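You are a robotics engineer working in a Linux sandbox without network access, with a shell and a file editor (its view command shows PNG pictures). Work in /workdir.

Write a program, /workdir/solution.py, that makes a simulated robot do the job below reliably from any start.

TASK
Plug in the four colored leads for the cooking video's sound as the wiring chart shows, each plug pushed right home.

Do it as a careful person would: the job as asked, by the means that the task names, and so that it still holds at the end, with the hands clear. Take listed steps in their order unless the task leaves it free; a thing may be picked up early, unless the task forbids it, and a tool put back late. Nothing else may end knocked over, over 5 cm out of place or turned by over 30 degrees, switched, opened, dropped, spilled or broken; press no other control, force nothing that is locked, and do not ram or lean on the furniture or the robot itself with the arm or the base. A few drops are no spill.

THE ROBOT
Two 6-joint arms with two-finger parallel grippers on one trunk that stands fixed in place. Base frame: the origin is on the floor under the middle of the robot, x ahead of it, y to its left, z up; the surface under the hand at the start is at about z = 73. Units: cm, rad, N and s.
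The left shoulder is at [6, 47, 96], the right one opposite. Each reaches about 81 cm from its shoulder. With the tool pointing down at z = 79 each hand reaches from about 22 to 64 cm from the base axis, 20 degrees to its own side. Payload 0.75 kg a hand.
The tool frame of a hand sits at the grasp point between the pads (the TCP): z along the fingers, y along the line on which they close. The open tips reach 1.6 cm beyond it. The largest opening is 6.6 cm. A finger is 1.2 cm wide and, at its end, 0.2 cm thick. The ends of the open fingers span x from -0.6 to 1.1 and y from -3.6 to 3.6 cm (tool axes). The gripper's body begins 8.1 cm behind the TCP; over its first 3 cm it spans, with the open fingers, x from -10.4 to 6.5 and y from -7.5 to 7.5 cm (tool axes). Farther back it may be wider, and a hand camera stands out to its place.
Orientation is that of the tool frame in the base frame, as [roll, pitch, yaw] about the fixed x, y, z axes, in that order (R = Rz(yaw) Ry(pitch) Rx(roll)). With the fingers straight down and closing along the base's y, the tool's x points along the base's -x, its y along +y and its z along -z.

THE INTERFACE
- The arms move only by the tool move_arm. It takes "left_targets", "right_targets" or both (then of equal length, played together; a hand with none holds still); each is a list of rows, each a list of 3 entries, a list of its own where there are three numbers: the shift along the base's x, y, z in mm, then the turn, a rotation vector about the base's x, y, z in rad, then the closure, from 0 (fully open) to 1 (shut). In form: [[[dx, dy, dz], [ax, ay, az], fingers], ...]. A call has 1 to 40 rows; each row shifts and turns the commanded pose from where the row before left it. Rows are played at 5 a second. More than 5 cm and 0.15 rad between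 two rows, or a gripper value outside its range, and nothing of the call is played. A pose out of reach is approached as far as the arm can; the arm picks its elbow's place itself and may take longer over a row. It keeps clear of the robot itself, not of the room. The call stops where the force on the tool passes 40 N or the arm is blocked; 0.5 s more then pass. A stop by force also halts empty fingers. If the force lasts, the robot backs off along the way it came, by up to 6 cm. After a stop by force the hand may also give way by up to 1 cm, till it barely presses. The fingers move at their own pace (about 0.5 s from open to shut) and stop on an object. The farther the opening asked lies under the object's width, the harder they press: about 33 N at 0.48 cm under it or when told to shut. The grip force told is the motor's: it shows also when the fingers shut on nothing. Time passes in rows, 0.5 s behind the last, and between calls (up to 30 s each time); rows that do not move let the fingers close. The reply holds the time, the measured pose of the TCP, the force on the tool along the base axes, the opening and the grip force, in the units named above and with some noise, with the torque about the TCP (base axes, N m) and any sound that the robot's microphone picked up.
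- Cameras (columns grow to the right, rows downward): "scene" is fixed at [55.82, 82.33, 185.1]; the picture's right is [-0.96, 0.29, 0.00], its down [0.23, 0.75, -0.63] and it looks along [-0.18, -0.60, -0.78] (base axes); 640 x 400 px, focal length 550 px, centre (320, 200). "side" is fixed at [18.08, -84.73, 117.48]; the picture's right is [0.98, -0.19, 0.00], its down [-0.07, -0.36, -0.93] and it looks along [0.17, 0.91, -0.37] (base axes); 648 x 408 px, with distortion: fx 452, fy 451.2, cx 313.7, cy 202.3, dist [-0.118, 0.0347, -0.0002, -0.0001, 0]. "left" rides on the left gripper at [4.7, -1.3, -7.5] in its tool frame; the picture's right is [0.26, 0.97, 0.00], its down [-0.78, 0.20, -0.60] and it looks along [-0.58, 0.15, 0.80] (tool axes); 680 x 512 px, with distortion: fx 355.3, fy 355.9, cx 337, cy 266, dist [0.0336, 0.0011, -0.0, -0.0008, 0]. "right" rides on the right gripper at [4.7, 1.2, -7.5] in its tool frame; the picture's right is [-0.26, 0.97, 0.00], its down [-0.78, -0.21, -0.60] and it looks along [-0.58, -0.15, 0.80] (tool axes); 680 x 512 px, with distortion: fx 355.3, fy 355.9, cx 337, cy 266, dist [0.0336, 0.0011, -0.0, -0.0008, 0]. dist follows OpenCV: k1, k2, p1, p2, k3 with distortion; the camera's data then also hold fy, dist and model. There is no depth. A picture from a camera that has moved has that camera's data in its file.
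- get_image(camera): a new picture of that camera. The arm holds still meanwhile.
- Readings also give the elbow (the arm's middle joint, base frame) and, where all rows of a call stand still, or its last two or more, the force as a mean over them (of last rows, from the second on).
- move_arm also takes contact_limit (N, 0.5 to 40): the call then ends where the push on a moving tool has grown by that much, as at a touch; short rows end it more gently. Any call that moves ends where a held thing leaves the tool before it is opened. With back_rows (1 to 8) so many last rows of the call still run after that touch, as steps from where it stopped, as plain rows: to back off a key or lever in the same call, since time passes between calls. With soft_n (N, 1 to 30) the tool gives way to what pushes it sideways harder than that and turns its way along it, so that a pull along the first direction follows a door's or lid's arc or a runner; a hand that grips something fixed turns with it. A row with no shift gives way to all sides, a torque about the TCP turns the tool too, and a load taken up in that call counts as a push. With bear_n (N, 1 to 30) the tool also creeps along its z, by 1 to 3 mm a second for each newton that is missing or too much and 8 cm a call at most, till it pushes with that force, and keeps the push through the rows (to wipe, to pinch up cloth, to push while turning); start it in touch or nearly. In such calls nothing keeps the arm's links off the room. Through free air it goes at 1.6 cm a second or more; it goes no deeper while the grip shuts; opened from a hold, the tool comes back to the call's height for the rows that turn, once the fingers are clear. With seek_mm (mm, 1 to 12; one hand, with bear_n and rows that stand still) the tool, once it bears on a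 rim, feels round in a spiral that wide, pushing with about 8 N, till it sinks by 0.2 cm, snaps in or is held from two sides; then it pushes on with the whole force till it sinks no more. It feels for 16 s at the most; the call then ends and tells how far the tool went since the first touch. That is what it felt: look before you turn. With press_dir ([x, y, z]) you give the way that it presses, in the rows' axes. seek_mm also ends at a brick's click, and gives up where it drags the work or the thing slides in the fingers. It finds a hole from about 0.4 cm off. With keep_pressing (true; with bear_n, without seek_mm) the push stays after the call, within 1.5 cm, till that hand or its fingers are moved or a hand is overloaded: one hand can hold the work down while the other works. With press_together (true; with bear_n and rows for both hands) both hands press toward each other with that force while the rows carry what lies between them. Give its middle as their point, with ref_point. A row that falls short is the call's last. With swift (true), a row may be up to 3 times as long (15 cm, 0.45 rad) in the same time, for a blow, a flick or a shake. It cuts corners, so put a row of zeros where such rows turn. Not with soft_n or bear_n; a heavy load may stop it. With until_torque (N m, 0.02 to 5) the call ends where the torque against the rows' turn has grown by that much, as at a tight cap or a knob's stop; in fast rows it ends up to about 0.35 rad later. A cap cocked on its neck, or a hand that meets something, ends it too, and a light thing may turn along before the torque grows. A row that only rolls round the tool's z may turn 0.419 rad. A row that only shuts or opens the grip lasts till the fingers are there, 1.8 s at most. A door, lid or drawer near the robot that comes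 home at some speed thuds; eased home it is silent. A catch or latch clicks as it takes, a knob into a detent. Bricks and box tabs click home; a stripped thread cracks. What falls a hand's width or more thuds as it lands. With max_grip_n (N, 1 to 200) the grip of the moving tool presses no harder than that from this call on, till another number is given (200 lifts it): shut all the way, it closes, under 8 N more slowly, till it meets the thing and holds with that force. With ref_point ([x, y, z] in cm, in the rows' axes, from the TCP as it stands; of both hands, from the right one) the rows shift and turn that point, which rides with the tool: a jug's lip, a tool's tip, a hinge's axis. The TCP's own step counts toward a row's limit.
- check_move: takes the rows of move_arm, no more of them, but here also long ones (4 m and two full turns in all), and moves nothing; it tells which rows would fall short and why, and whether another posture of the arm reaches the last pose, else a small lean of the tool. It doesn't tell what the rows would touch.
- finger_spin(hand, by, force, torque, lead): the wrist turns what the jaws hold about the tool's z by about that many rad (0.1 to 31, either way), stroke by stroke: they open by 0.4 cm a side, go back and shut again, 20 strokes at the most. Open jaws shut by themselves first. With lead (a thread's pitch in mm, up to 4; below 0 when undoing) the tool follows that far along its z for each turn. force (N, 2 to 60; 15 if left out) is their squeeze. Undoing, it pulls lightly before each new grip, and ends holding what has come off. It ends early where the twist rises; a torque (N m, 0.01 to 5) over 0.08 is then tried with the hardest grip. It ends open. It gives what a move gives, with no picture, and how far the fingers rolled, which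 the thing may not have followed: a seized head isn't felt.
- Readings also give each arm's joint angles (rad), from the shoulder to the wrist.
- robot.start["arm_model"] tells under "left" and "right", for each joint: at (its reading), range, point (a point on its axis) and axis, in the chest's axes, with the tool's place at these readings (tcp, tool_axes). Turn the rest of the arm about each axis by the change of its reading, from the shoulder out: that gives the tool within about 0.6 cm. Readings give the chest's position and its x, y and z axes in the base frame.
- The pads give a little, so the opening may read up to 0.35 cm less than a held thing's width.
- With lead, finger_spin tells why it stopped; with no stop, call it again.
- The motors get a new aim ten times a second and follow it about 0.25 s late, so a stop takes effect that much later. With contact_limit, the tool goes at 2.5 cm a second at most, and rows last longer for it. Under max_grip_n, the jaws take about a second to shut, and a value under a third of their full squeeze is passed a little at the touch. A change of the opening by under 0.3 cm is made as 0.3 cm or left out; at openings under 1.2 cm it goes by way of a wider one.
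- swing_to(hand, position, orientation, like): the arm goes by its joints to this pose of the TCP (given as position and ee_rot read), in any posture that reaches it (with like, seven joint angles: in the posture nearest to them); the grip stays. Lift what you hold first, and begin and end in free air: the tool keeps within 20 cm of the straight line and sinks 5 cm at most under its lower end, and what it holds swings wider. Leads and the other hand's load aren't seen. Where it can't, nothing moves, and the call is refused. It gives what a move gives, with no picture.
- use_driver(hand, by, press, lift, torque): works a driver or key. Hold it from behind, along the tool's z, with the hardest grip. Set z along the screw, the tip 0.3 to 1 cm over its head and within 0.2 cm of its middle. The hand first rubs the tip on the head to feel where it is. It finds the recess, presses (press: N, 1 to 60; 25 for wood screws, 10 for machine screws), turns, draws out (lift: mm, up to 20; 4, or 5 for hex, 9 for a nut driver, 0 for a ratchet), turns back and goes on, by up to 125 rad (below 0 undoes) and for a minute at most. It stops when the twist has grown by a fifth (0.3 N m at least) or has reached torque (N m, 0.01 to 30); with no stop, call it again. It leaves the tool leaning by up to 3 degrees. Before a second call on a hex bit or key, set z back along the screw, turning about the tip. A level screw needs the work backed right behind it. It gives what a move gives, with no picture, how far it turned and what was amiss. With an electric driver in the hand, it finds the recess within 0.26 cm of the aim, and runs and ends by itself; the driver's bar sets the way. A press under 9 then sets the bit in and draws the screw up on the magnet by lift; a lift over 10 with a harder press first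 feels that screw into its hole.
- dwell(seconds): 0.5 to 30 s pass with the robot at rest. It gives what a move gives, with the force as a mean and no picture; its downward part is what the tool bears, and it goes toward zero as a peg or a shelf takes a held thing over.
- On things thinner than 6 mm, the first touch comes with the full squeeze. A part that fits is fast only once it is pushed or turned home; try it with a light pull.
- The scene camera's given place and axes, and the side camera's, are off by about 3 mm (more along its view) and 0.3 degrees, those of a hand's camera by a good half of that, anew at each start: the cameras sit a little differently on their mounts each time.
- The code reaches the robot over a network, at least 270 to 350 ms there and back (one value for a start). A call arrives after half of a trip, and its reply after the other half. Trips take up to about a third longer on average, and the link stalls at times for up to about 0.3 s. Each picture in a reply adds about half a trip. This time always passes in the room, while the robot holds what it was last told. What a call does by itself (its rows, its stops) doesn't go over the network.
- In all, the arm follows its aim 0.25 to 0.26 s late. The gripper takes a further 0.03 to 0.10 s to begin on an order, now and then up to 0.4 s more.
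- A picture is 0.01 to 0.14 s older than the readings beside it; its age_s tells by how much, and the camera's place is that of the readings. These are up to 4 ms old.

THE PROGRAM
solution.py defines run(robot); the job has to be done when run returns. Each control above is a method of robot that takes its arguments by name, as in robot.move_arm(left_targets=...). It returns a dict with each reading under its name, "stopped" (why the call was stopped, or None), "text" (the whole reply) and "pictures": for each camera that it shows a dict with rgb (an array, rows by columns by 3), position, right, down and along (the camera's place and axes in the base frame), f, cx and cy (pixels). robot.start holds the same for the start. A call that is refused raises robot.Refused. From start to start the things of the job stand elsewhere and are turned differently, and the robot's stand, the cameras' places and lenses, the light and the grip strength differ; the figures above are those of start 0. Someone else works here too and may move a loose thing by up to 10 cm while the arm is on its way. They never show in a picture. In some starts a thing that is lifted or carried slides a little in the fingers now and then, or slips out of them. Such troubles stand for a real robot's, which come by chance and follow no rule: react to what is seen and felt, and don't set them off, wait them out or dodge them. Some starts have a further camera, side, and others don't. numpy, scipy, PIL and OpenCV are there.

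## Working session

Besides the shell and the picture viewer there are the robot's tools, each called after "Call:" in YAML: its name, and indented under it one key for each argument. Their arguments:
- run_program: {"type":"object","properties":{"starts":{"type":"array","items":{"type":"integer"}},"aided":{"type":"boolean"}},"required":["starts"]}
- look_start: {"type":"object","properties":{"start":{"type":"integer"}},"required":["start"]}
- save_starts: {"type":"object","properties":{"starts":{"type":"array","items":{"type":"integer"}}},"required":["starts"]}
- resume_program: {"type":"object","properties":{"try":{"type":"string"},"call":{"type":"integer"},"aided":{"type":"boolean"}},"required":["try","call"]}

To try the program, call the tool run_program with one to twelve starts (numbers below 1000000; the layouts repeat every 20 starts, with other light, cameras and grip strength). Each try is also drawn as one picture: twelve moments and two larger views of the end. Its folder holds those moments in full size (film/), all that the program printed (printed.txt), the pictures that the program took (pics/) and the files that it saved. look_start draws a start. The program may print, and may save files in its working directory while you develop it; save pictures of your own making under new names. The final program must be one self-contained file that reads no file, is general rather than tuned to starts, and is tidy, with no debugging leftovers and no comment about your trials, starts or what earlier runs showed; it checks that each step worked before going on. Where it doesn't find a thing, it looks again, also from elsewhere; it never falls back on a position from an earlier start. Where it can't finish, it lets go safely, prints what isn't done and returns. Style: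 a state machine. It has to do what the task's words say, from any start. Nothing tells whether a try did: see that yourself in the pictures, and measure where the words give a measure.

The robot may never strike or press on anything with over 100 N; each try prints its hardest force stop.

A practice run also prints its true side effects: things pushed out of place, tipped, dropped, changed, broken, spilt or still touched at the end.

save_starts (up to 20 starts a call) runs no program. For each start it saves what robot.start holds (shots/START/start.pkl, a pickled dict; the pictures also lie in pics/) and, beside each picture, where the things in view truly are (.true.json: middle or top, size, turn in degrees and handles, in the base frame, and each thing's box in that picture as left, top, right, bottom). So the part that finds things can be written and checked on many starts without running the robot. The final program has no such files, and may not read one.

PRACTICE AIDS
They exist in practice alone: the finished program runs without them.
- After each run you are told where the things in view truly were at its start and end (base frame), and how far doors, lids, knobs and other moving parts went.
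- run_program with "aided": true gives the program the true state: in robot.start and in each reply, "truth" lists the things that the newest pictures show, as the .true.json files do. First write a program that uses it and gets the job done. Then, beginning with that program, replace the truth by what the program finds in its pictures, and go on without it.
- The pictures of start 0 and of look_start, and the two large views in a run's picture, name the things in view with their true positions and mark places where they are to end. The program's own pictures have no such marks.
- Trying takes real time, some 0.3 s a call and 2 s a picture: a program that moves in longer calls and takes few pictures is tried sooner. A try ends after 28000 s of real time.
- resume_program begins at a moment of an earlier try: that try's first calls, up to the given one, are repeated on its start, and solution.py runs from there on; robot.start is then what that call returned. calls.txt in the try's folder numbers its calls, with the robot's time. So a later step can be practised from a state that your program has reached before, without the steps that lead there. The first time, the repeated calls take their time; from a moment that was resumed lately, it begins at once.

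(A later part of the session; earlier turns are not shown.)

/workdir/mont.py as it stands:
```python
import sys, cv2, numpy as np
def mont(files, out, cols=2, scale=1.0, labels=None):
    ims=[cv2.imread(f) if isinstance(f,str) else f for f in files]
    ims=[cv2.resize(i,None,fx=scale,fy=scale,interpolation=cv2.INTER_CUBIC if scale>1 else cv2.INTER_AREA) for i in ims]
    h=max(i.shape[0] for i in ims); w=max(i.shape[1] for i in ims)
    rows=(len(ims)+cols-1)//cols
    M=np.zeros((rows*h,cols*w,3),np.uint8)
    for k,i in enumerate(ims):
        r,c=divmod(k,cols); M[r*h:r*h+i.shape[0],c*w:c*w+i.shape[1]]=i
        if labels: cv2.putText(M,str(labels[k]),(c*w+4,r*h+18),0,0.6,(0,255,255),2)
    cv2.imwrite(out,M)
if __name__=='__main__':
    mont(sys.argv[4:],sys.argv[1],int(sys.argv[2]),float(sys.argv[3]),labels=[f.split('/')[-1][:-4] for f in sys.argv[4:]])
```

```bash
cd /workdir; python3 -c "
import json,pickle,numpy as np
for i in range(20):
    s=pickle.load(open(f'shots/{i}/start.pkl','rb'))
    T={}
    for c in ['scene','left','right','side']:
        try: t=json.load(open(f'shots/{i}/pics/000_{c}.true.json'))
        except: continue
        for th in t['things']:
            T[(th['name'],tuple(th['centre']))]=th
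    P=s['pictures']
    print(i,'L',s['left_position'],'R',s['right_position'],s['chest position'],list(P), P['left']['f'], P['right']['f'],P['left']['rgb'].shape, s['arm_model']['left']['point'][1], s['arm_model']['right']['point'][1])
    print('    knobs',[(k[0][:6],k[1]) for k in T if 'knob' in k[0] and ('line' in k[0] or 'first' in k[0])], set(k[0] for k in T if 'knob' not in k[0] and 'plug' not in k[0] and 'lead' not in k[0]))
    print('    ',[(k[0][0],k[1],T[k]['yaw']) for k in T if 'plug' in k[0]])
"
```

```text
0 L [26.38, 11.99, 107.6] R [33.2, -11.86, 100.15] [-0.0, 0.03, 96.01] ['scene', 'right', 'left', 'side'] 355.3 355.3 (512, 680, 3) [6.0, 47.0, 0.0] [6.0, -47.0, 0.0]
    knobs [('mixer ', (57.0, 0.9, 81.4)), ('first ', (57.0, 12.8, 81.4))] set()
     [('r', (36.7, 32.1, 73.7), -86.0), ('r', (37.2, 24.1, 73.7), -86.0), ('b', (42.0, 14.8, 73.7), -77.0), ('b', (40.4, 5.7, 73.8), -80.0), ('g', (45.5, -6.2, 73.6), -112.0), ('g', (42.3, -13.5, 73.6), -113.0), ('y', (39.0, -27.6, 73.6), -128.0), ('y', (34.1, -33.8, 73.6), -128.0)]
1 L [33.79, 10.25, 101.58] R [33.38, -25.09, 103.53] [0.01, 0.0, 95.98] ['scene', 'right', 'left', 'side'] 355.3 355.3 (512, 680, 3) [6.0, 47.0, 0.0] [6.0, -47.0, 0.0]
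    knobs [('first ', (57.0, 2.8, 81.4)), ('mixer ', (57.1, -9.1, 81.4))] set()
     [('r', (39.5, 23.5, 73.7), -85.0), ('r', (40.1, 15.6, 73.7), -85.0), ('b', (38.2, -0.1, 73.7), -66.0), ('b', (41.4, -7.5, 73.7), -66.0), ('g', (36.1, -13.4, 73.6), -60.0), ('g', (40.1, -20.4, 73.6), -54.0), ('y', (42.7, -28.1, 73.6), -56.0), ('y', (47.0, -34.9, 73.6), -58.0)]
2 L [31.98, 15.11, 101.96] R [26.25, -12.12, 107.25] [-0.0, 0.01, 95.99] ['scene', 'right', 'left', 'side'] 355.3 355.3 (512, 680, 3) [6.0, 47.0, 0.0] [6.0, -47.0, 0.0]
    knobs [('first ', (57.0, 7.8, 81.4)), ('mixer ', (57.0, -4.1, 81.4))] set()
     [('r', (39.9, 34.3, 73.7), -59.0), ('r', (44.0, 27.4, 73.7), -60.0), ('b', (44.3, 17.2, 73.8), -99.0), ('b', (43.6, 9.1, 73.7), -97.0), ('g', (44.1, -6.2, 73.6), -127.0), ('g', (39.3, -12.5, 73.6), -127.0), ('y', (35.7, -29.4, 73.6), -97.0), ('y', (34.8, -37.4, 73.6), -97.0)]
3 L [32.98, 12.82, 104.69] R [41.08, -24.56, 102.25] [0.0, -0.0, 96.01] ['scene', 'right', 'left', 'side'] 355.3 355.3 (512, 680, 3) [6.0, 47.0, 0.0] [6.0, -47.0, 0.0]
    knobs [('mixer ', (57.0, -4.1, 81.4)), ('first ', (57.0, 7.8, 81.4))] set()
     [('r', (44.9, 34.4, 73.7), -110.0), ('r', (42.2, 26.9, 73.7), -110.0), ('b', (43.4, 9.3, 73.7), -67.0), ('b', (46.5, 2.0, 73.7), -67.0), ('g', (41.7, -12.8, 73.6), -53.0), ('g', (46.6, -19.2, 73.6), -53.0), ('y', (40.4, -27.5, 73.6), -55.0), ('y', (44.9, -34.1, 73.6), -55.0)]
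4 L [35.46, 22.17, 101.65] R [33.12, -12.04, 101.85] [0.01, 0.0, 96.0] ['scene', 'right', 'left', 'side'] 355.3 355.3 (512, 680, 3) [6.0, 47.0, 0.0] [6.0, -47.0, 0.0]
    knobs [('first ', (52.0, 12.8, 81.4)), ('mixer ', (52.0, 0.9, 81.4))] set()
     [('r', (36.1, 39.7, 73.7), -57.0), ('r', (40.4, 33.0, 73.7), -57.0), ('b', (38.5, 15.4, 73.7), -73.0), ('b', (41.2, 7.9, 73.7), -74.0), ('g', (37.7, -4.1, 73.6), -74.0), ('g', (38.8, -11.8, 73.7), -82.0), ('y', (40.6, -15.7, 73.6), -98.0), ('y', (39.5, -23.6, 73.6), -98.0)]
5 L [35.19, -1.02, 97.26] R [41.86, -39.4, 100.37] [0.01, 0.01, 96.0] ['scene', 'right', 'left', 'side'] 355.3 355.3 (512, 680, 3) [6.0, 47.0, 0.0] [6.0, -47.0, 0.0]
    knobs [('first ', (52.0, -2.2, 81.4)), ('mixer ', (52.0, -14.1, 81.4))] set()
     [('r', (36.7, 23.3, 73.7), -78.0), ('r', (38.3, 15.4, 73.7), -79.0), ('b', (37.4, 3.1, 73.7), -101.0), ('b', (36.0, -4.8, 73.7), -100.0), ('g', (38.3, -24.3, 73.6), -100.0), ('g', (36.8, -32.2, 73.6), -100.0), ('y', (43.1, -42.0, 73.6), -101.0), ('y', (41.5, -49.9, 73.6), -101.0)]
6 L [33.68, 10.66, 97.62] R [31.42, -16.25, 108.73] [-0.01, -0.02, 96.01] ['scene', 'right', 'left', 'side'] 355.3 355.3 (512, 680, 3) [6.0, 47.0, 0.0] [6.0, -47.0, 0.0]
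    knobs [('first ', (57.0, 7.8, 81.4)), ('mixer ', (57.1, -4.1, 81.4))] set()
     [('r', (40.7, 27.1, 73.7), -98.0), ('r', (39.6, 19.2, 73.7), -98.0), ('b', (38.0, 10.4, 73.7), -74.0), ('b', (40.9, 3.0, 73.7), -79.0), ('g', (40.5, -4.3, 73.6), -57.0), ('g', (45.6, -10.3, 73.6), -55.0), ('y', (44.1, -26.1, 73.6), -101.0), ('y', (42.9, -34.0, 73.6), -99.0)]
7 L [32.99, 12.81, 103.83] R [31.17, -16.75, 107.83] [0.0, -0.01, 96.01] ['scene', 'right', 'left', 'side'] 355.3 355.3 (512, 680, 3) [6.0, 47.0, 0.0] [6.0, -47.0, 0.0]
    knobs [('first ', (57.0, 7.8, 81.4)), ('mixer ', (57.1, -4.1, 81.4))] set()
     [('r', (35.4, 26.3, 73.7), -62.0), ('r', (38.7, 18.4, 73.7), -64.0), ('b', (45.2, 4.0, 73.7), -104.0), ('b', (41.2, -2.6, 73.7), -102.0), ('g', (45.0, -8.3, 73.6), -95.0), ('g', (45.0, -16.6, 73.6), -91.0), ('y', (41.7, -24.0, 73.6), -93.0), ('y', (41.2, -31.9, 73.6), -95.0)]
8 L [33.71, 10.46, 103.52] R [37.07, -19.05, 102.5] [0.0, 0.01, 96.01] ['scene', 'right', 'left', 'side'] 355.3 355.3 (512, 680, 3) [6.0, 47.0, 0.0] [6.0, -47.0, 0.0]
    knobs [('first ', (57.0, 7.8, 81.4)), ('mixer ', (57.0, -4.1, 81.4))] set()
     [('r', (41.2, 29.0, 73.7), -91.0), ('r', (41.0, 21.0, 73.7), -91.0), ('b', (42.0, 11.6, 73.7), -83.0), ('b', (43.0, 3.7, 73.7), -83.0), ('g', (46.9, -7.3, 73.6), -90.0), ('g', (46.9, -15.3, 73.6), -90.0), ('y', (42.3, -29.9, 73.6), -100.0), ('y', (40.9, -37.8, 73.6), -100.0)]
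9 L [34.02, 9.35, 97.53] R [26.15, -12.41, 108.8] [-0.01, -0.01, 96.0] ['scene', 'right', 'left', 'side'] 355.3 355.3 (512, 680, 3) [6.0, 47.0, 0.0] [6.0, -47.0, 0.0]
    knobs [('first ', (57.0, 7.8, 81.4)), ('mixer ', (57.0, -4.1, 81.4))] set()
     [('r', (43.0, 26.4, 73.7), -97.0), ('r', (42.0, 18.4, 73.7), -97.0), ('b', (46.7, 6.3, 73.7), -90.0), ('b', (46.7, -1.8, 73.8), -92.0), ('g', (46.3, -6.3, 73.6), -110.0), ('g', (43.8, -13.9, 73.6), -108.0), ('y', (42.1, -24.6, 73.6), -59.0), ('y', (46.3, -31.5, 73.6), -59.0)]
10 L [31.94, 15.25, 105.9] R [31.3, -16.41, 105.15] [0.01, 0.01, 96.01] ['scene', 'right', 'left', 'side'] 355.3 355.3 (512, 680, 3) [6.0, 47.0, 0.0] [6.0, -47.0, 0.0]
    knobs [('first ', (57.0, 7.8, 81.4)), ('mixer ', (57.0, -4.1, 81.4))] set()
     [('r', (42.0, 35.8, 73.7), -81.0), ('r', (43.3, 27.9, 73.7), -81.0), ('b', (38.6, 8.4, 73.7), -73.0), ('b', (40.9, 0.8, 73.7), -73.0), ('g', (43.9, -14.2, 73.6), -68.0), ('g', (47.0, -21.6, 73.6), -68.0), ('y', (37.3, -31.5, 73.6), -74.0), ('y', (39.5, -39.2, 73.6), -74.0)]
11 L [36.87, 19.74, 101.99] R [32.26, -14.46, 102.89] [-0.01, -0.01, 96.02] ['scene', 'right', 'left', 'side'] 355.3 355.3 (512, 680, 3) [6.0, 47.0, 0.0] [6.0, -47.0, 0.0]
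    knobs [('first ', (57.0, 12.8, 81.4)), ('mixer ', (57.0, 0.9, 81.4))] set()
     [('r', (43.0, 30.9, 73.7), -77.0), ('r', (44.9, 23.1, 73.7), -77.0), ('b', (43.6, 7.5, 73.7), -85.0), ('b', (44.2, -0.4, 73.7), -88.0), ('g', (45.4, -5.4, 73.6), -123.0), ('g', (41.0, -12.1, 73.6), -121.0), ('y', (42.6, -30.2, 73.6), -55.0), ('y', (47.1, -36.8, 73.6), -55.0)]
12 L [26.59, 11.65, 108.35] R [38.78, -15.25, 97.58] [0.02, 0.01, 96.01] ['scene', 'right', 'left', 'side'] 355.3 355.3 (512, 680, 3) [6.0, 47.0, 0.0] [6.0, -47.0, 0.0]
    knobs [('mixer ', (57.0, 0.9, 81.4)), ('first ', (57.0, 12.8, 81.4))] set()
     [('r', (41.2, 41.1, 73.7), -93.0), ('r', (40.8, 33.1, 73.7), -93.0), ('b', (37.4, 17.7, 73.7), -59.0), ('b', (41.5, 10.9, 73.7), -59.0), ('g', (40.2, -5.5, 73.6), -117.0), ('g', (36.6, -12.6, 73.6), -117.0), ('y', (40.3, -18.7, 73.6), -100.0), ('y', (39.0, -26.6, 73.6), -100.0)]
13 L [34.49, 7.28, 97.5] R [32.95, -25.83, 106.15] [0.01, 0.0, 96.0] ['scene', 'right', 'left', 'side'] 355.3 355.3 (512, 680, 3) [6.0, 47.0, 0.0] [6.0, -47.0, 0.0]
    knobs [('first ', (57.0, 2.8, 81.4)), ('mixer ', (57.0, -9.1, 81.4))] set()
     [('r', (38.2, 26.5, 73.7), -73.0), ('r', (40.6, 18.8, 73.7), -73.0), ('b', (43.5, 5.1, 73.7), -80.0), ('b', (44.8, -2.8, 73.7), -80.0), ('g', (44.7, -16.8, 73.6), -80.0), ('g', (46.1, -24.6, 73.6), -80.0), ('y', (42.9, -40.3, 73.6), -82.0), ('y', (43.9, -48.2, 73.6), -82.0)]
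14 L [31.9, 15.3, 105.49] R [37.01, -19.34, 102.82] [-0.0, -0.01, 96.01] ['scene', 'right', 'left', 'side'] 355.3 355.3 (512, 680, 3) [6.0, 47.0, 0.0] [6.0, -47.0, 0.0]
    knobs [('mixer ', (57.0, -4.1, 81.4)), ('first ', (57.0, 7.8, 81.4))] set()
     [('r', (43.8, 37.6, 73.7), -80.0), ('r', (45.1, 29.8, 73.7), -80.0), ('b', (43.8, 19.0, 73.7), -70.0), ('b', (46.6, 11.5, 73.7), -70.0), ('g', (43.8, -13.5, 73.6), -66.0), ('g', (47.1, -20.8, 73.6), -66.0), ('y', (35.1, -27.1, 73.7), -77.0), ('y', (36.8, -34.9, 73.6), -77.0)]
15 L [35.24, -0.07, 97.35] R [41.74, -38.41, 104.44] [0.01, 0.0, 95.98] ['scene', 'right', 'left', 'side'] 355.3 355.3 (512, 680, 3) [6.0, 47.0, 0.0] [6.0, -47.0, 0.0]
    knobs [('first ', (52.0, -2.2, 81.4)), ('mixer ', (52.0, -14.1, 81.4))] set()
     [('r', (38.7, 22.6, 73.7), -119.0), ('r', (34.8, 15.6, 73.7), -119.0), ('b', (40.2, -6.4, 73.7), -109.0), ('b', (37.6, -14.0, 73.7), -109.0), ('g', (39.7, -26.6, 73.6), -84.0), ('g', (40.6, -34.5, 73.6), -84.0), ('y', (41.1, -44.9, 73.6), -102.0), ('y', (39.2, -52.7, 73.6), -104.0)]
16 L [31.12, 16.8, 106.57] R [27.83, -7.55, 106.68] [0.01, 0.0, 95.99] ['scene', 'right', 'left', 'side'] 355.3 355.3 (512, 680, 3) [6.0, 47.0, 0.0] [6.0, -47.0, 0.0]
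    knobs [('first ', (57.0, 12.8, 81.4)), ('mixer ', (57.0, 0.9, 81.4))] set()
     [('r', (41.3, 38.4, 73.7), -92.0), ('r', (41.1, 30.4, 73.7), -92.0), ('b', (42.7, 15.1, 73.7), -80.0), ('b', (43.7, 7.0, 73.7), -80.0), ('g', (43.0, -2.3, 73.6), -95.0), ('g', (42.5, -10.3, 73.6), -94.0), ('y', (41.5, -26.4, 73.6), -107.0), ('y', (39.2, -34.1, 73.6), -107.0)]
17 L [34.16, 8.93, 97.55] R [40.28, -24.61, 101.94] [-0.02, -0.01, 96.0] ['scene', 'right', 'left', 'side'] 355.3 355.3 (512, 680, 3) [6.0, 47.0, 0.0] [6.0, -47.0, 0.0]
    knobs [('first ', (57.0, 7.8, 81.4)), ('mixer ', (57.0, -4.1, 81.4))] set()
     [('r', (45.9, 36.4, 73.7), -107.0), ('r', (43.6, 28.7, 73.7), -107.0), ('b', (41.9, 11.2, 73.7), -72.0), ('b', (44.3, 3.7, 73.7), -71.0), ('g', (46.6, -5.3, 73.6), -81.0), ('g', (47.2, -13.4, 73.6), -84.0), ('y', (44.4, -23.2, 73.6), -109.0), ('y', (41.9, -30.8, 73.6), -109.0)]
18 L [31.99, 15.1, 102.76] R [35.86, -21.41, 103.13] [-0.01, 0.01, 95.97] ['scene', 'right', 'left', 'side'] 355.3 355.3 (512, 680, 3) [6.0, 47.0, 0.0] [6.0, -47.0, 0.0]
    knobs [('first ', (57.0, 7.8, 81.4)), ('mixer ', (57.1, -4.1, 81.4))] set()
     [('r', (40.3, 36.8, 73.7), -61.0), ('r', (44.1, 29.8, 73.7), -61.0), ('b', (45.7, 5.9, 73.7), -92.0), ('b', (45.1, -2.2, 73.7), -96.0), ('g', (42.6, -6.4, 73.7), -83.0), ('g', (43.1, -14.5, 73.6), -89.0), ('y', (39.2, -30.7, 73.6), -55.0), ('y', (43.7, -37.3, 73.6), -55.0)]
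19 L [30.47, 18.11, 109.59] R [34.95, -3.76, 97.45] [0.01, -0.0, 96.01] ['scene', 'right', 'left', 'side'] 355.3 355.3 (512, 680, 3) [6.0, 47.0, 0.0] [6.0, -47.0, 0.0]
    knobs [('mixer ', (57.0, 5.9, 81.4)), ('first ', (57.0, 17.8, 81.4))] set()
     [('r', (38.7, 44.4, 73.7), -76.0), ('r', (40.7, 36.6, 73.7), -76.0), ('b', (43.5, 16.3, 73.7), -72.0), ('b', (45.9, 8.6, 73.7), -72.0), ('g', (38.1, 0.6, 73.6), -77.0), ('g', (39.9, -7.2, 73.6), -77.0), ('y', (41.2, -16.9, 73.6), -66.0), ('y', (44.5, -24.2, 73.6), -66.0)]
```

```bash
cd /workdir; python3 -c "
from mont import *
mont([f'shots/{i}/pics/000_{c}.png' for i in (1,5,13) for c in ('right','left')],'v/a.png',2,1.2)
"
```

```text
(no output)
```

View /workdir/v/a.png

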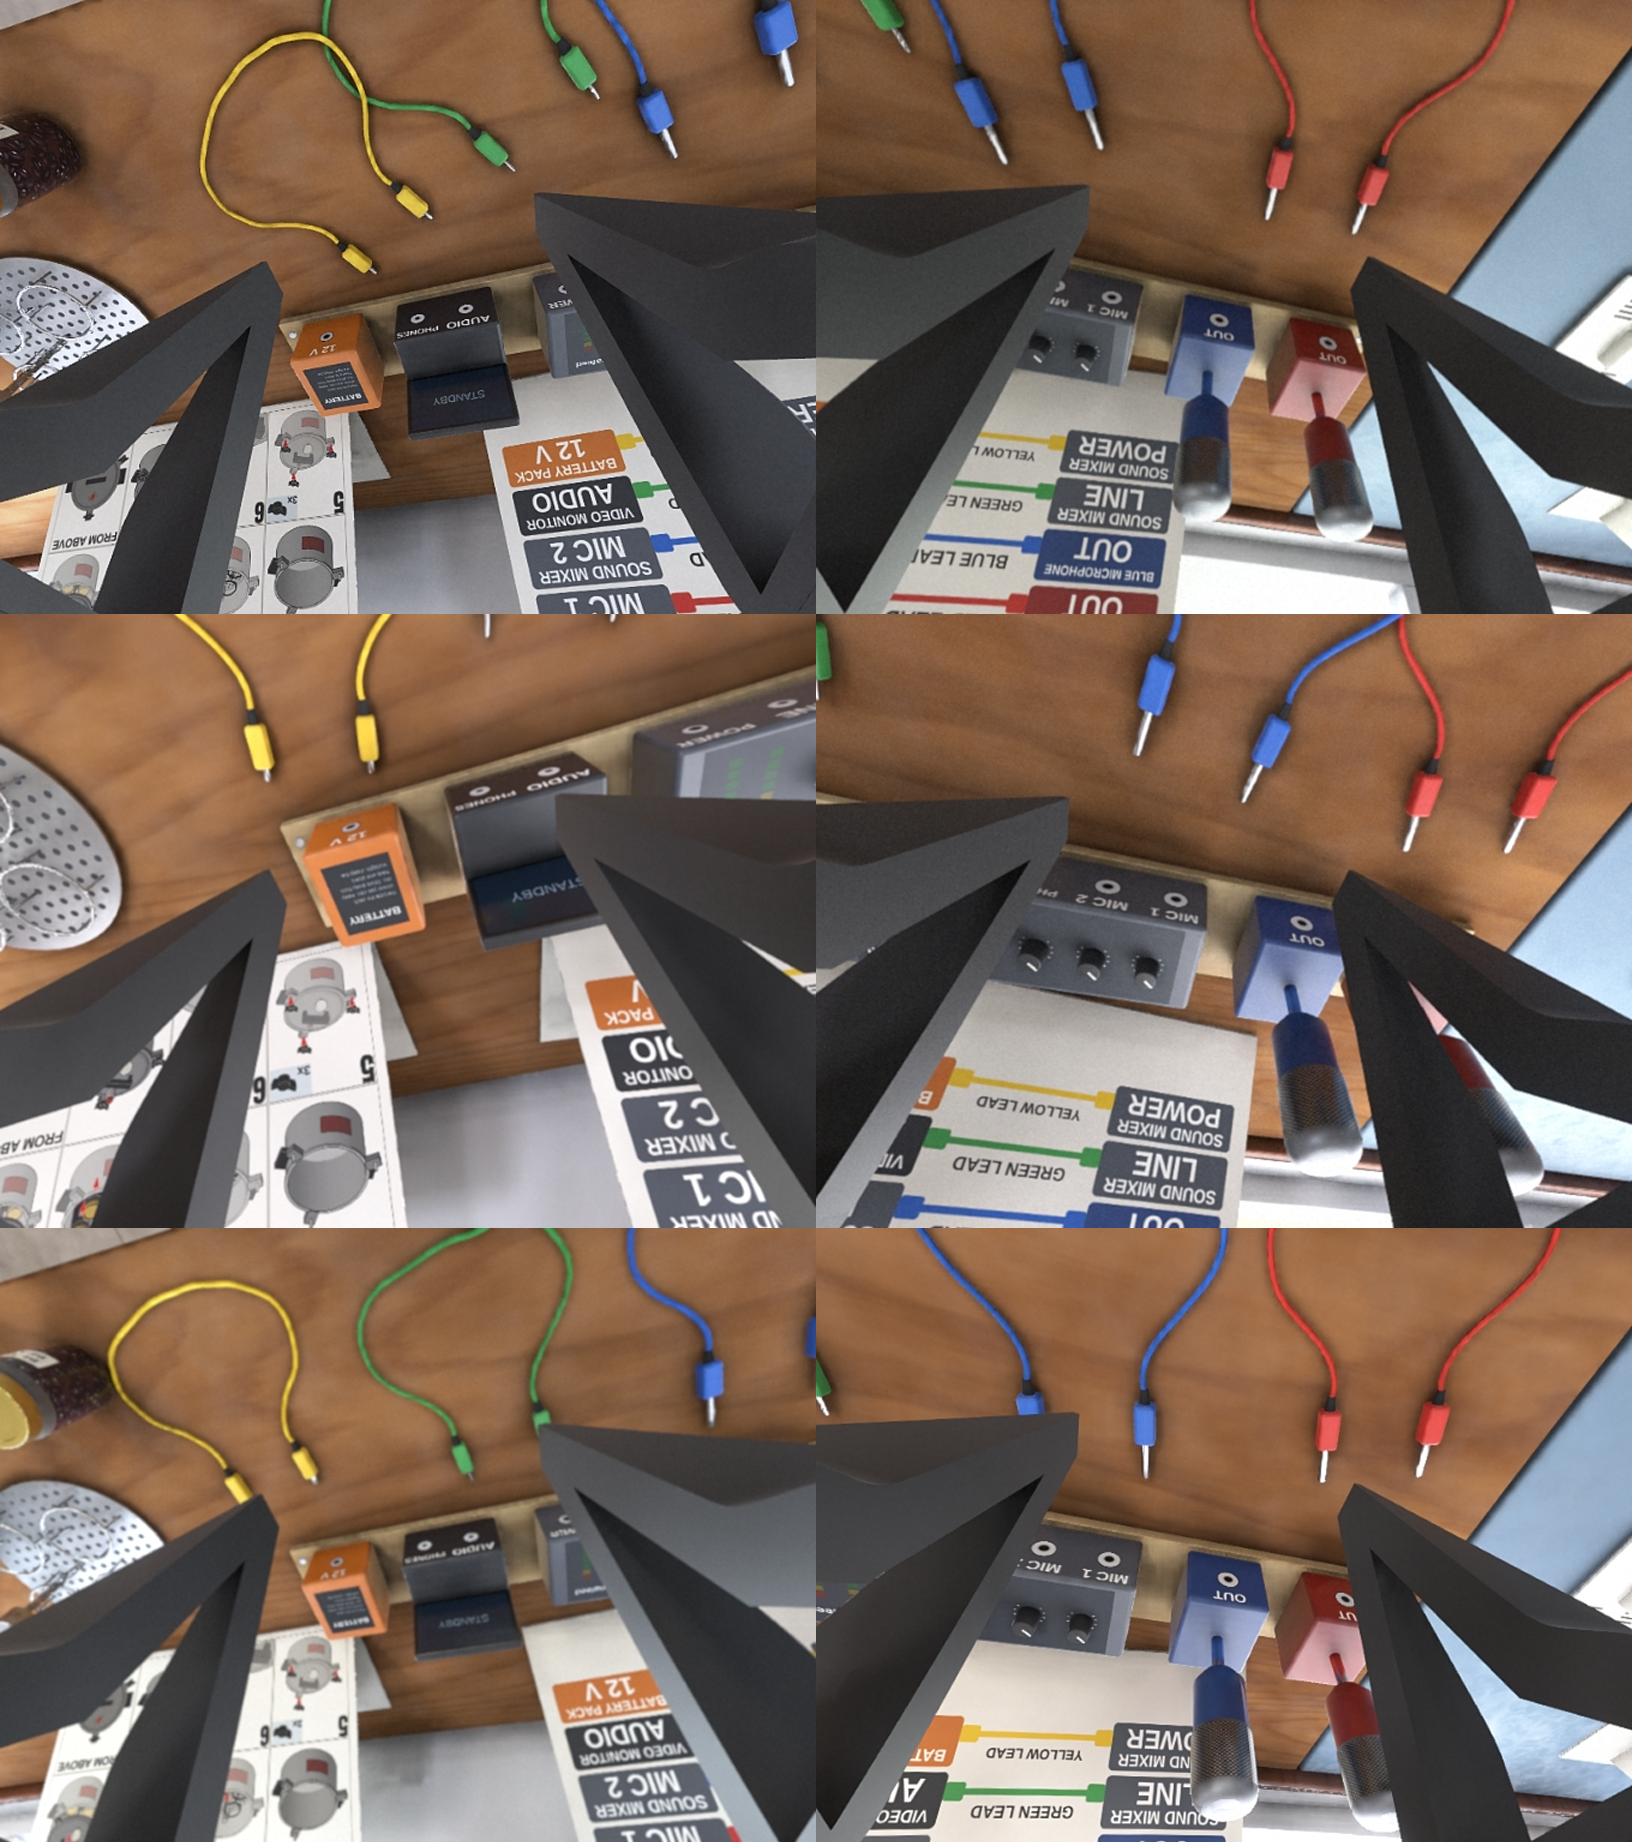

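```bash
cd /workdir; cat > solution.py <<'E'
import numpy as np, pickle, time
from scipy.spatial.transform import Rotation as Rot
def pose(r,h): return np.array(r[h+'_position']), Rot.from_euler('xyz',r[h+'_ee_rot']).as_matrix()
def toolR(tilt,yaw=0):
    return (Rot.from_euler('z',yaw,degrees=True)*Rot.from_euler('y',-tilt,degrees=True)).as_matrix()@np.diag([-1.,1,-1])
def rows(p0,R0,p1,R1,g,step=3.0,rs=0.12,hold=0):
    d=p1-p0; w=Rot.from_matrix(R1@R0.T).as_rotvec()
    n=int(max(1,np.ceil(np.linalg.norm(d)/step),np.ceil(np.linalg.norm(w)/rs)))
    return [[list(d*10/n),list(w/n),g]]*n+[[[0,0,0],[0,0,0],g]]*hold
def run(robot):
    r=robot.start
    print([m for m in dir(robot) if not m.startswith('_')])
    log=[]
    cmd={h:pose(r,h) for h in ('left','right')}
    def go(h,p,R,g=0.0,hold=0,show=False):
        nonlocal r
        p=np.array(p,float)
        rr=rows(*cmd[h],p,R,g,hold=hold)
        if show: print(robot.check_move(**{h+'_targets':rr}))
        r=robot.move_arm(**{h+'_targets':rr})
        cmd[h]=(p,R)
        q,Q=pose(r,h)
        if show: print(r['text'], list(r['pictures']), list(r))
        print(h,p,'err',np.round(q-p,2),np.round(np.degrees(Rot.from_matrix(Q@R.T).as_rotvec()),2),r[h+'_wrist_force'],r['time_s'],r['stopped'],r[h+'_joint angles'])
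        log.append({k:v for k,v in r.items()})
        if h not in r['pictures']:
            i=robot.get_image(camera=h)
            if show: print({k:v for k,v in i.items() if k!='pictures'})
            log.append(i)
    go('right',[33,-30,100],toolR(0),show=True)
    go('left',[35,20,92],toolR(20),show=True)
    go('left',[38,20,86],toolR(40))
    go('left',[42,26,80],toolR(40))
    go('left',[42,18,80],toolR(40))
    go('left',[42,10,80],toolR(40))
    go('left',[42,2,80],toolR(40))
    go('left',[46,8,78],toolR(40),0.7)
    go('left',[46,8,78],toolR(40),1.0)
    go('left',[33,30,100],toolR(20))
    go('right',[35,-15,92],toolR(20))
    go('right',[38,-15,86],toolR(40))
    go('right',[42,-24,80],toolR(40))
    go('right',[42,-16,80],toolR(40))
    go('right',[42,-8,80],toolR(40))
    go('right',[42,0,80],toolR(40))
    go('right',[46,-4,78],toolR(40),0.7)
    for c in ('scene','side'): log.append(robot.get_image(camera=c))
    pickle.dump(log,open('log.pkl','wb'))
E
```

```text
(no output)
```

Call:
run_program:
  starts: [0]
  aided: true

```text
start 0: the program ran to its end; ended at 39 s after 38 calls; force stops 0; side effects: none; picture: runs/002_start0/film.png
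truly, at the start (base frame, cm): red lead middle [24.9, 27.4, 73.1]; red plug middle [36.7, 32.1, 73.7], turned -86.0 degrees; red plug middle [37.2, 24.1, 73.7], turned -86.0 degrees; blue lead middle [29.2, 7.8, 73.4]; blue plug middle [42.0, 14.8, 73.7], turned -77.0 degrees; blue plug middle [40.4, 5.7, 73.8], turned -80.0 degrees; green lead middle [33.5, -5.4, 73.3]; green plug middle [45.5, -6.2, 73.6], turned -112.0 degrees; green plug middle [42.3, -13.5, 73.6], turned -113.0 degrees; yellow lead middle [27.8, -23.8, 73.2]; yellow plug middle [39.0, -27.6, 73.6], turned -128.0 degrees; yellow plug middle [34.1, -33.8, 73.6], turned -128.0 degrees; mixer line knob middle [57.0, 0.9, 81.4], turned to 0.0 degrees (shut 0.0, open 270.0); mixer phones knob middle [57.0, 4.9, 81.4], turned to 0.0 degrees (shut 0.0, open 270.0); second mixer knob middle [57.0, 8.8, 81.4], turned to 0.0 degrees (shut 0.0, open 270.0); first mixer knob middle [57.0, 12.8, 81.4], turned to 0.0 degrees (shut 0.0, open 270.0)
truly, at the end (base frame, cm): red lead middle [24.9, 27.4, 73.1]; red plug middle [36.7, 32.1, 73.7], turned -86.0 degrees; red plug middle [37.2, 24.1, 73.7], turned -86.0 degrees; blue lead middle [29.2, 7.8, 73.4]; blue plug middle [42.0, 14.8, 73.7], turned -77.0 degrees; blue plug middle [40.4, 5.7, 73.8], turned -80.0 degrees; green lead middle [33.5, -5.4, 73.3]; green plug middle [45.5, -6.2, 73.6], turned -112.0 degrees; green plug middle [42.3, -13.5, 73.6], turned -113.0 degrees; yellow lead middle [27.8, -23.8, 73.2]; yellow plug middle [39.0, -27.6, 73.6], turned -128.0 degrees; yellow plug middle [34.1, -33.8, 73.6], turned -128.0 degrees; mixer line knob middle [57.0, 0.9, 81.4], turned to 0.0 degrees (shut 0.0, open 270.0); mixer phones knob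 middle [57.0, 4.9, 81.4], turned to 0.0 degrees (shut 0.0, open 270.0); second mixer knob middle [57.0, 8.8, 81.4], turned to 0.0 degrees (shut 0.0, open 270.0); first mixer knob middle [57.0, 12.8, 81.4], turned to 0.0 degrees (shut 0.0, open 270.0)
truly, parts that move: mixer line knob turns from 0 (shut) to 270 (open) degrees: 0 at the start, 0 to 0 on the way, 0 at the end; mixer phones knob turns from 0 (shut) to 270 (open) degrees: 0 at the start, 0 to 0 on the way, 0 at the end; second mixer knob turns from 0 (shut) to 270 (open) degrees: 0 at the start, 0 to 0 on the way, 0 at the end; first mixer knob turns from 0 (shut) to 270 (open) degrees: 0 at the start, 0 to 0 on the way, 0 at the end
pivot': [57.0, 8.8, 80.7], 'now': 0.0, 'shut_open': [0.0, 270.0]}, {'name': 'bean jar', 'centre': [30.6, -47.5, 78.2], 'size': [5.8, 5.8, 10.4], 'yaw': -107.0, 'tilt': 0, 'foot_top_z': [73.0, 83.4]}, {'name': 'mixer phones knob', 'centre': [57.0, 4.9, 81.4], 'handles': [[57.0, 4.9, 81.6]], 'moves': 'turns', 'axis': [0.0, 0.0, -1.0], 'pivot': [57.0, 4.9, 80.7], 'now': 0.0, 'shut_open': [0.0, 270.0]}]}
left [38. 20. 86.] err [-0.1   0.32  0.5 ] [-0.68  0.    0.03] [0.6, 0.1, 2.5] 7.8 None [0.948, 0.222, 0.0, 2.18, -1.145, 0.602, 1.888]
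left [42. 26. 80.] err [-0.02  0.05  0.71] [-0.6  -0.39 -0.82] [0.9, -1.4, 2.0] 9.9 None [0.73, 0.358, 0.0, 2.267, -1.696, 0.436, 2.299]
left [42. 18. 80.] err [-0.35  0.67  0.09] [-0.2   0.12 -0.78] [-3.8, 4.0, 0.6] 12.0 None [0.888, 0.475, 0.0, 2.056, -1.365, 0.524, 2.077]
left [42. 10. 80.] err [-0.22  0.69  0.12] [-0.07  0.01 -0.67] [-3.0, 5.6, 2.1] 14.0 None [1.005, 0.611, 0.0, 1.768, -1.098, 0.648, 1.866]
left [42.  2. 80.] err [-0.32  0.79 -0.33] [ 0.16  0.01 -0.7 ] [-3.2, 6.2, 1.2] 15.9 None [1.093, 0.792, 0.0, 1.415, -0.913, 0.799, 1.696]
left [46.  8. 78.] err [-0.53  0.54 -1.28] [ 1.1   0.8  -0.51] [5.0, -6.1, -4.5] 17.8 None [0.963, 0.785, 0.0, 1.552, -1.03, 0.656, 1.747]
left [46.  8. 78.] err [-0.54  0.42 -1.27] [ 0.7   0.69 -0.84] [4.4, -5.5, -4.1] 19.6 None [0.963, 0.784, 0.0, 1.555, -1.038, 0.648, 1.754]
left [ 33.  30. 100.] err [-0.01 -0.14  0.02] [-0.35  0.29 -0.45] [2.1, -3.0, 0.1] 23.4 None [0.696, -0.281, 0.0, 2.11, -0.244, 1.052, 0.784]
right [ 35. -15.  92.] err [-0.33 -0.47  0.27] [-0.02  0.29  0.31] [-2.6, -5.7, -0.1] 25.9 None [0.962, 0.188, 0.0, 1.84, -0.347, 0.939, 1.138]
right [ 38. -15.  86.] err [-0.08 -0.1   0.74] [ 0.64 -0.22  0.05] [1.3, 1.6, 1.6] 27.9 None [1.03, 0.323, 0.0, 2.004, -1.037, 0.691, 1.822]
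right [ 42. -24.  80.] err [-0.2   0.24  0.89] [ 0.59 -0.62  0.48] [0.8, 1.1, 2.4] 30.0 None [0.789, 0.38, 0.0, 2.21, -1.571, 0.468, 2.22]
right [ 42. -16.  80.] err [-0.45 -0.58  0.23] [0.16 0.01 0.51] [-2.6, -5.2, 2.2] 32.0 None [0.927, 0.503, 0.0, 1.988, -1.281, 0.56, 2.019]
right [42. -8. 80.] err [-0.29 -0.46  0.14] [-0.07 -0.11  0.55] [-3.1, -6.6, 2.0] 34.0 None [1.035, 0.656, 0.0, 1.676, -1.038, 0.695, 1.817]
right [42.  0. 80.] err [-0.21 -0.66 -0.19] [-0.33 -0.11  0.44] [-2.6, -7.8, 2.3] 36.0 None [1.112, 0.85, 0.0, 1.292, -0.867, 0.859, 1.644]
right [46. -4. 78.] err [-0.25 -0.37 -0.27] [ 0.07 -0.22  0.55] [3.4, 3.9, -0.1] 37.7 None [1.007, 0.852, 0.0, 1.375, -0.944, 0.731, 1.669]
```

```bash
cd /workdir; ls runs/002_start0 runs/002_start0/pics | head -80; cut -c1-900 runs/002_start0/printed.txt | head -70; cat runs/002_start0/calls.txt | cut -c1-200 | head -12
```

```text
runs/002_start0:
calls.txt
film
film.png
log.pkl
pics
printed.txt
solution.py

runs/002_start0/pics:
000_left.json
000_left.png
000_right.json
000_right.png
000_scene.json
000_scene.png
000_side.json
000_side.png
003_right.json
003_right.png
007_left.json
007_left.png
009_left.json
009_left.png
011_left.json
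011_left.png
014_left.json
014_left.png
016_left.json
016_left.png
018_left.json
018_left.png
021_left.json
021_left.png
023_left.json
023_left.png
026_left.json
026_left.png
028_right.json
028_right.png
030_right.json
030_right.png
033_right.json
033_right.png
035_right.json
035_right.png
037_right.json
037_right.png
040_right.json
040_right.png
042_right.json
042_right.png
043_scene.json
043_scene.png
044_side.json
044_side.png
['Refused', 'start']
{'stopped': None, 'text': 'every row is in reach', 'every row is in reach': '', 'truth': [{'name': 'red lead', 'centre': [24.9, 27.4, 73.1], 'corners': [[20.1, 33.8, 72.9], [21.7, 19.8, 73.1], [33.9, 23.9, 73.7], [33.4, 31.9, 73.7]], 'top_z': 73.7}, {'name': 'red plug', 'centre': [36.7, 32.1, 73.7], 'size': [1.5, 1.5, 7.0], 'yaw': -86.0, 'tilt': 90, 'foot_top_z': [73.0, 74.5]}, {'name': 'red plug', 'centre': [37.2, 24.1, 73.7], 'size': [1.5, 1.5, 7.0], 'yaw': -86.0, 'tilt': 90, 'foot_top_z': [73.0, 74.5]}, {'name': 'blue lead', 'centre': [29.2, 7.8, 73.4], 'corners': [[24.6, 0.7, 73.3], [30.2, -0.8, 73.6], [38.8, 14.1, 73.7], [26.7, 15.5, 73.2]], 'top_z': 73.8}, {'name': 'blue plug', 'centre': [42.0, 14.8, 73.7], 'size': [1.5, 1.5, 7.0], 'yaw': -77.0, 'tilt': 90, 'foot_top_z': [73.0, 74.5]}, {'name': 'blue plug', 'centre': [40.4, 5.7, 73.8], 'size': [1.5, 1.5, 7.0], 'yaw': -80.0, 'tilt':
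time_s: 2.6
left_position: [26.4, 11.96, 107.59]
left_ee_rot: [3.124, -0.008, 3.138]
left_wrist_force: [0.9, -2.2, 1.8]
left_ft_torque: [0.06, 0.04, -0.02]
left_finger_gap: 6.6
left_grip_force: 0.0
left_joint angles: [1.044, 0.175, 0.0, 1.293, 0.0, 1.693, 1.038]
left_elbow: [11.6, 37.39, 124.52]
right_position: [33.07, -29.65, 100.37]
right_ee_rot: [3.138, -0.001, 3.136]
right_wrist_force: [4.4, 3.4, 2.3]
right_ft_torque: [0.01, 0.03, -0.1]
right_finger_gap: 6.6
right_grip_force: 0.1
right_joint angles: [0.567, -0.105, 0.0, 1.88, 0.003, 1.367, 0.571]
right_elbow: [8.4, -45.49, 126.5]
right joints allow a turn about the tool's z of: [2.443, -3.491]
chest position: [-0.0, 0.03, 96.01]
chest axes: [[1.0, 0.0, 0.0], [0.0, 1.0, 0.0], [0.0, 0.0, 1.0]] [] ['stopped', 'text', 'time_s', 'left_position', 'left_ee_rot', 'left_wrist_force', 'left_ft_torque', 'left_finger_gap', 'left_grip_force', 'left_joint angles', 'left_elbow', 'right_position', 'right_ee_rot', 'right_wrist_force', 'right_ft_torque', 'right_finger_gap', 'right_grip_force', 'right_joint angles', 'right_elbow', "right joints allow a turn about the tool's z of", 'chest position', 'chest axes', 'truth', 'pictures']
right [ 33. -30. 100.] err [0.07 0.35 0.37] [ 0.21  0.06 -0.32] [4.4, 3.4, 2.3] 2.6 None [0.567, -0.105, 0.0, 1.88, 0.003, 1.367, 0.571]
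{'stopped': None, 'text': 'taken', 'taken': '', 'truth': [{'name': 'red lead', 'centre': [24.9, 27.4, 73.1], 'corners': [[20.1, 33.8, 72.9], [21.7, 19.8, 73.1], [33.9, 23.9, 73.7], [33.4, 31.9, 73.7]], 'top_z': 73.7}, {'name': 'red plug', 'centre': [36.7, 32.1, 73.7], 'size': [1.5, 1.5, 7.0], 'yaw': -86.0, 'tilt': 90, 'foot_top_z': [73.0, 74.5]}, {'name': 'red plug', 'centre': [37.2, 24.1, 73.7], 'size': [1.5, 1.5, 7.0], 'yaw': -86.0, 'tilt': 90, 'foot_top_z': [73.0, 74.5]}, {'name': 'blue lead', 'centre': [29.2, 7.8, 73.4], 'corners': [[24.6, 0.7, 73.3], [30.2, -0.8, 73.6], [38.8, 14.1, 73.7], [26.7, 15.5, 73.2]], 'top_z': 73.8}, {'name': 'blue plug', 'centre': [42.0, 14.8, 73.7], 'size': [1.5, 1.5, 7.0], 'yaw': -77.0, 'tilt': 90, 'foot_top_z': [73.0, 74.5]}, {'name': 'blue plug', 'centre': [40.4, 5.7, 73.8], 'size': [1.5, 1.5, 7.0], 'yaw': -80.0, 'tilt': 88, 'foot_top_z': [72.9, 74.6]}
{'stopped': None, 'text': 'every row is in reach', 'every row is in reach': '', 'truth': [{'name': 'red lead', 'centre': [24.9, 27.4, 73.1], 'corners': [[20.1, 33.8, 72.9], [21.7, 19.8, 73.1], [33.9, 23.9, 73.7], [33.4, 31.9, 73.7]], 'top_z': 73.7}, {'name': 'red plug', 'centre': [36.7, 32.1, 73.7], 'size': [1.5, 1.5, 7.0], 'yaw': -86.0, 'tilt': 90, 'foot_top_z': [73.0, 74.5]}, {'name': 'red plug', 'centre': [37.2, 24.1, 73.7], 'size': [1.5, 1.5, 7.0], 'yaw': -86.0, 'tilt': 90, 'foot_top_z': [73.0, 74.5]}, {'name': 'blue lead', 'centre': [29.2, 7.8, 73.4], 'corners': [[24.6, 0.7, 73.3], [30.2, -0.8, 73.6], [38.8, 14.1, 73.7], [26.7, 15.5, 73.2]], 'top_z': 73.8}, {'name': 'blue plug', 'centre': [42.0, 14.8, 73.7], 'size': [1.5, 1.5, 7.0], 'yaw': -77.0, 'tilt': 90, 'foot_top_z': [73.0, 74.5]}, {'name': 'blue plug', 'centre': [40.4, 5.7, 73.8], 'size': [1.5, 1.5, 7.0], 'yaw': -80.0, 'tilt':
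time_s: 5.8
left_position: [34.65, 19.94, 92.47]
left_ee_rot: [-3.135, 0.344, 3.137]
left_wrist_force: [1.1, -1.3, 2.1]
left_ft_torque: [0.03, 0.02, -0.05]
left_finger_gap: 6.6
left_grip_force: 0.1
left_joint angles: [0.887, 0.077, 0.0, 1.986, -0.339, 0.88, 1.07]
left_elbow: [11.18, 40.6, 125.49]
right_position: [33.03, -29.73, 100.32]
right_ee_rot: [3.14, -0.003, 3.138]
right_wrist_force: [4.1, 3.9, 0.7]
right_ft_torque: [-0.03, 0.04, -0.08]
right_finger_gap: 6.6
right_grip_force: 0.1
right_joint angles: [0.567, -0.106, 0.0, 1.883, 0.003, 1.365, 0.569]
right_elbow: [8.28, -45.5, 126.5]
left joints allow a turn about the tool's z of: [4.014, -1.92]
chest position: [-0.0, 0.03, 96.01]
chest axes: [[1.0, 0.0, 0.0], [0.0, 1.0, 0.0], [0.0, 0.0, 1.0]] [] ['stopped', 'text', 'time_s', 'left_position', 'left_ee_rot', 'left_wrist_force', 'left_ft_torque', 'left_finger_gap', 'left_grip_force', 'left_joint angles', 'left_elbow', 'right_position', 'right_ee_rot', 'right_wrist_force', 'right_ft_torque', 'right_finger_gap', 'right_grip_force', 'right_joint angles', 'right_elbow', "left joints allow a turn about the tool's z of", 'chest position', 'chest axes', 'truth', 'pictures']
left [35. 20. 92.] err [-0.35 -0.06  0.47] [-0.35  0.29 -0.39] [1.1, -1.3, 2.1] 5.8 None [0.887, 0.077, 0.0, 1.986, -0.339, 0.88, 1.07]
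{'stopped': None, 'text': 'taken', 'taken': '', 'truth': [{'name': 'red lead', 'centre': [24.9, 27.4, 73.1], 'corners': [[20.1, 33.8, 72.9], [21.7, 19.8, 73.1], [33.9, 23.9, 73.7], [33.4, 31.9, 73.7]], 'top_z': 73.7}, {'name': 'red plug', 'centre': [36.7, 32.1, 73.7], 'size': [1.5, 1.5, 7.0], 'yaw': -86.0, 'tilt': 90, 'foot_top_z': [73.0, 74.5]}, {'name': 'red plug', 'centre': [37.2, 24.1, 73.7], 'size': [1.5, 1.5, 7.0], 'yaw': -86.0, 'tilt': 90, 'foot_top_z': [73.0, 74.5]}, {'name': 'blue lead', 'centre': [29.2, 7.8, 73.4], 'corners': [[24.6, 0.7, 73.3], [30.2, -0.8, 73.6], [38.8, 14.1, 73.7], [26.7, 15.5, 73.2]], 'top_z': 73.8}, {'name': 'blue plug', 'centre': [42.0, 14.8, 73.7], 'size': [1.5, 1.5, 7.0], 'yaw': -77.0, 'tilt': 90, 'foot_top_z': [73.0, 74.5]}, {'name': 'blue plug', 'centre': [40.4, 5.7, 73.8], 'size': [1.5, 1.5, 7.0], 'yaw': -80.0, 'tilt': 88, 'foot_top_z': [72.9, 74.6]}
left [38. 20. 86.] err [-0.1   0.32  0.5 ] [-0.68  0.    0.03] [0.6, 0.1, 2.5] 7.8 None [0.948, 0.222, 0.0, 2.18, -1.145, 0.602, 1.888]
left [42. 26. 80.] err [-0.02  0.05  0.71] [-0.6  -0.39 -0.82] [0.9, -1.4, 2.0] 9.9 None [0.73, 0.358, 0.0, 2.267, -1.696, 0.436, 2.299]
left [42. 18. 80.] err [-0.35  0.67  0.09] [-0.2   0.12 -0.78] [-3.8, 4.0, 0.6] 12.0 None [0.888, 0.475, 0.0, 2.056, -1.365, 0.524, 2.077]
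left [42. 10. 80.] err [-0.22  0.69  0.12] [-0.07  0.01 -0.67] [-3.0, 5.6, 2.1] 14.0 None [1.005, 0.611, 0.0, 1.768, -1.098, 0.648, 1.866]
left [42.  2. 80.] err [-0.32  0.79 -0.33] [ 0.16  0.01 -0.7 ] [-3.2, 6.2, 1.2] 15.9 None [1.093, 0.792, 0.0, 1.415, -0.913, 0.799, 1.696]
left [46.  8. 78.] err [-0.53  0.54 -1.28] [ 1.1   0.8  -0.51] [5.0, -6.1, -4.5] 17.8 None [0.963, 0.785, 0.0, 1.552, -1.03, 0.656, 1.747]
left [46.  8. 78.] err [-0.54  0.42 -1.27] [ 0.7   0.69 -0.84] [4.4, -5.5, -4.1] 19.6 None [0.963, 0.784, 0.0, 1.555, -1.038, 0.648, 1.754]
left [ 33.  30. 100.] err [-0.01 -0.14  0.02] [-0.35  0.29 -0.45] [2.1, -3.0, 0.1] 23.4 None [0.696, -0.281, 0.0, 2.11, -0.244, 1.052, 0.784]
right [ 35. -15.  92.] err [-0.33 -0.47  0.27] [-0.02  0.29  0.31] [-2.6, -5.7, -0.1] 25.9 None [0.962, 0.188, 0.0, 1.84, -0.347, 0.939, 1.138]
right [ 38. -15.  86.] err [-0.08 -0.1   0.74] [ 0.64 -0.22  0.05] [1.3, 1.6, 1.6] 27.9 None [1.03, 0.323, 0.0, 2.004, -1.037, 0.691, 1.822]
right [ 42. -24.  80.] err [-0.2   0.24  0.89] [ 0.59 -0.62  0.48] [0.8, 1.1, 2.4] 30.0 None [0.789, 0.38, 0.0, 2.21, -1.571, 0.468, 2.22]
right [ 42. -16.  80.] err [-0.45 -0.58  0.23] [0.16 0.01 0.51] [-2.6, -5.2, 2.2] 32.0 None [0.927, 0.503, 0.0, 1.988, -1.281, 0.56, 2.019]
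right [42. -8. 80.] err [-0.29 -0.46  0.14] [-0.07 -0.11  0.55] [-3.1, -6.6, 2.0] 34.0 None [1.035, 0.656, 0.0, 1.676, -1.038, 0.695, 1.817]
right [42.  0. 80.] err [-0.21 -0.66 -0.19] [-0.33 -0.11  0.44] [-2.6, -7.8, 2.3] 36.0 None [1.112, 0.85, 0.0, 1.292, -0.867, 0.859, 1.644]
right [46. -4. 78.] err [-0.25 -0.37 -0.27] [ 0.07 -0.22  0.55] [3.4, 3.9, -0.1] 37.7 None [1.007, 0.852, 0.0, 1.375, -0.944, 0.731, 1.669]
1 0.3 s check_move
2 2.6 s move_arm
3 3.0 s get_image
4 3.5 s check_move
5 5.8 s move_arm
6 6.1 s get_image
7 7.8 s move_arm
8 8.1 s get_image
9 9.9 s move_arm
10 10.3 s get_image
11 12.0 s move_arm
12 12.3 s get_image
```

```bash
cd /workdir; python3 -c "
from mont import *
import cv2
fs=['009_left','011_left','014_left','016_left','021_left','023_left']
mont([cv2.rotate(cv2.imread(f'runs/002_start0/pics/{f}.png'),cv2.ROTATE_180) for f in fs],'v/a.png',2,1.2,fs)
fs=['033_right','035_right','037_right','042_right']
mont([cv2.rotate(cv2.imread(f'runs/002_start0/pics/{f}.png'),cv2.ROTATE_180) for f in fs]+['runs/002_start0/pics/043_scene.png','runs/002_start0/pics/044_side.png'],'v/b.png',2,1.2,fs+['',''])
"
```

```text
(no output)
```

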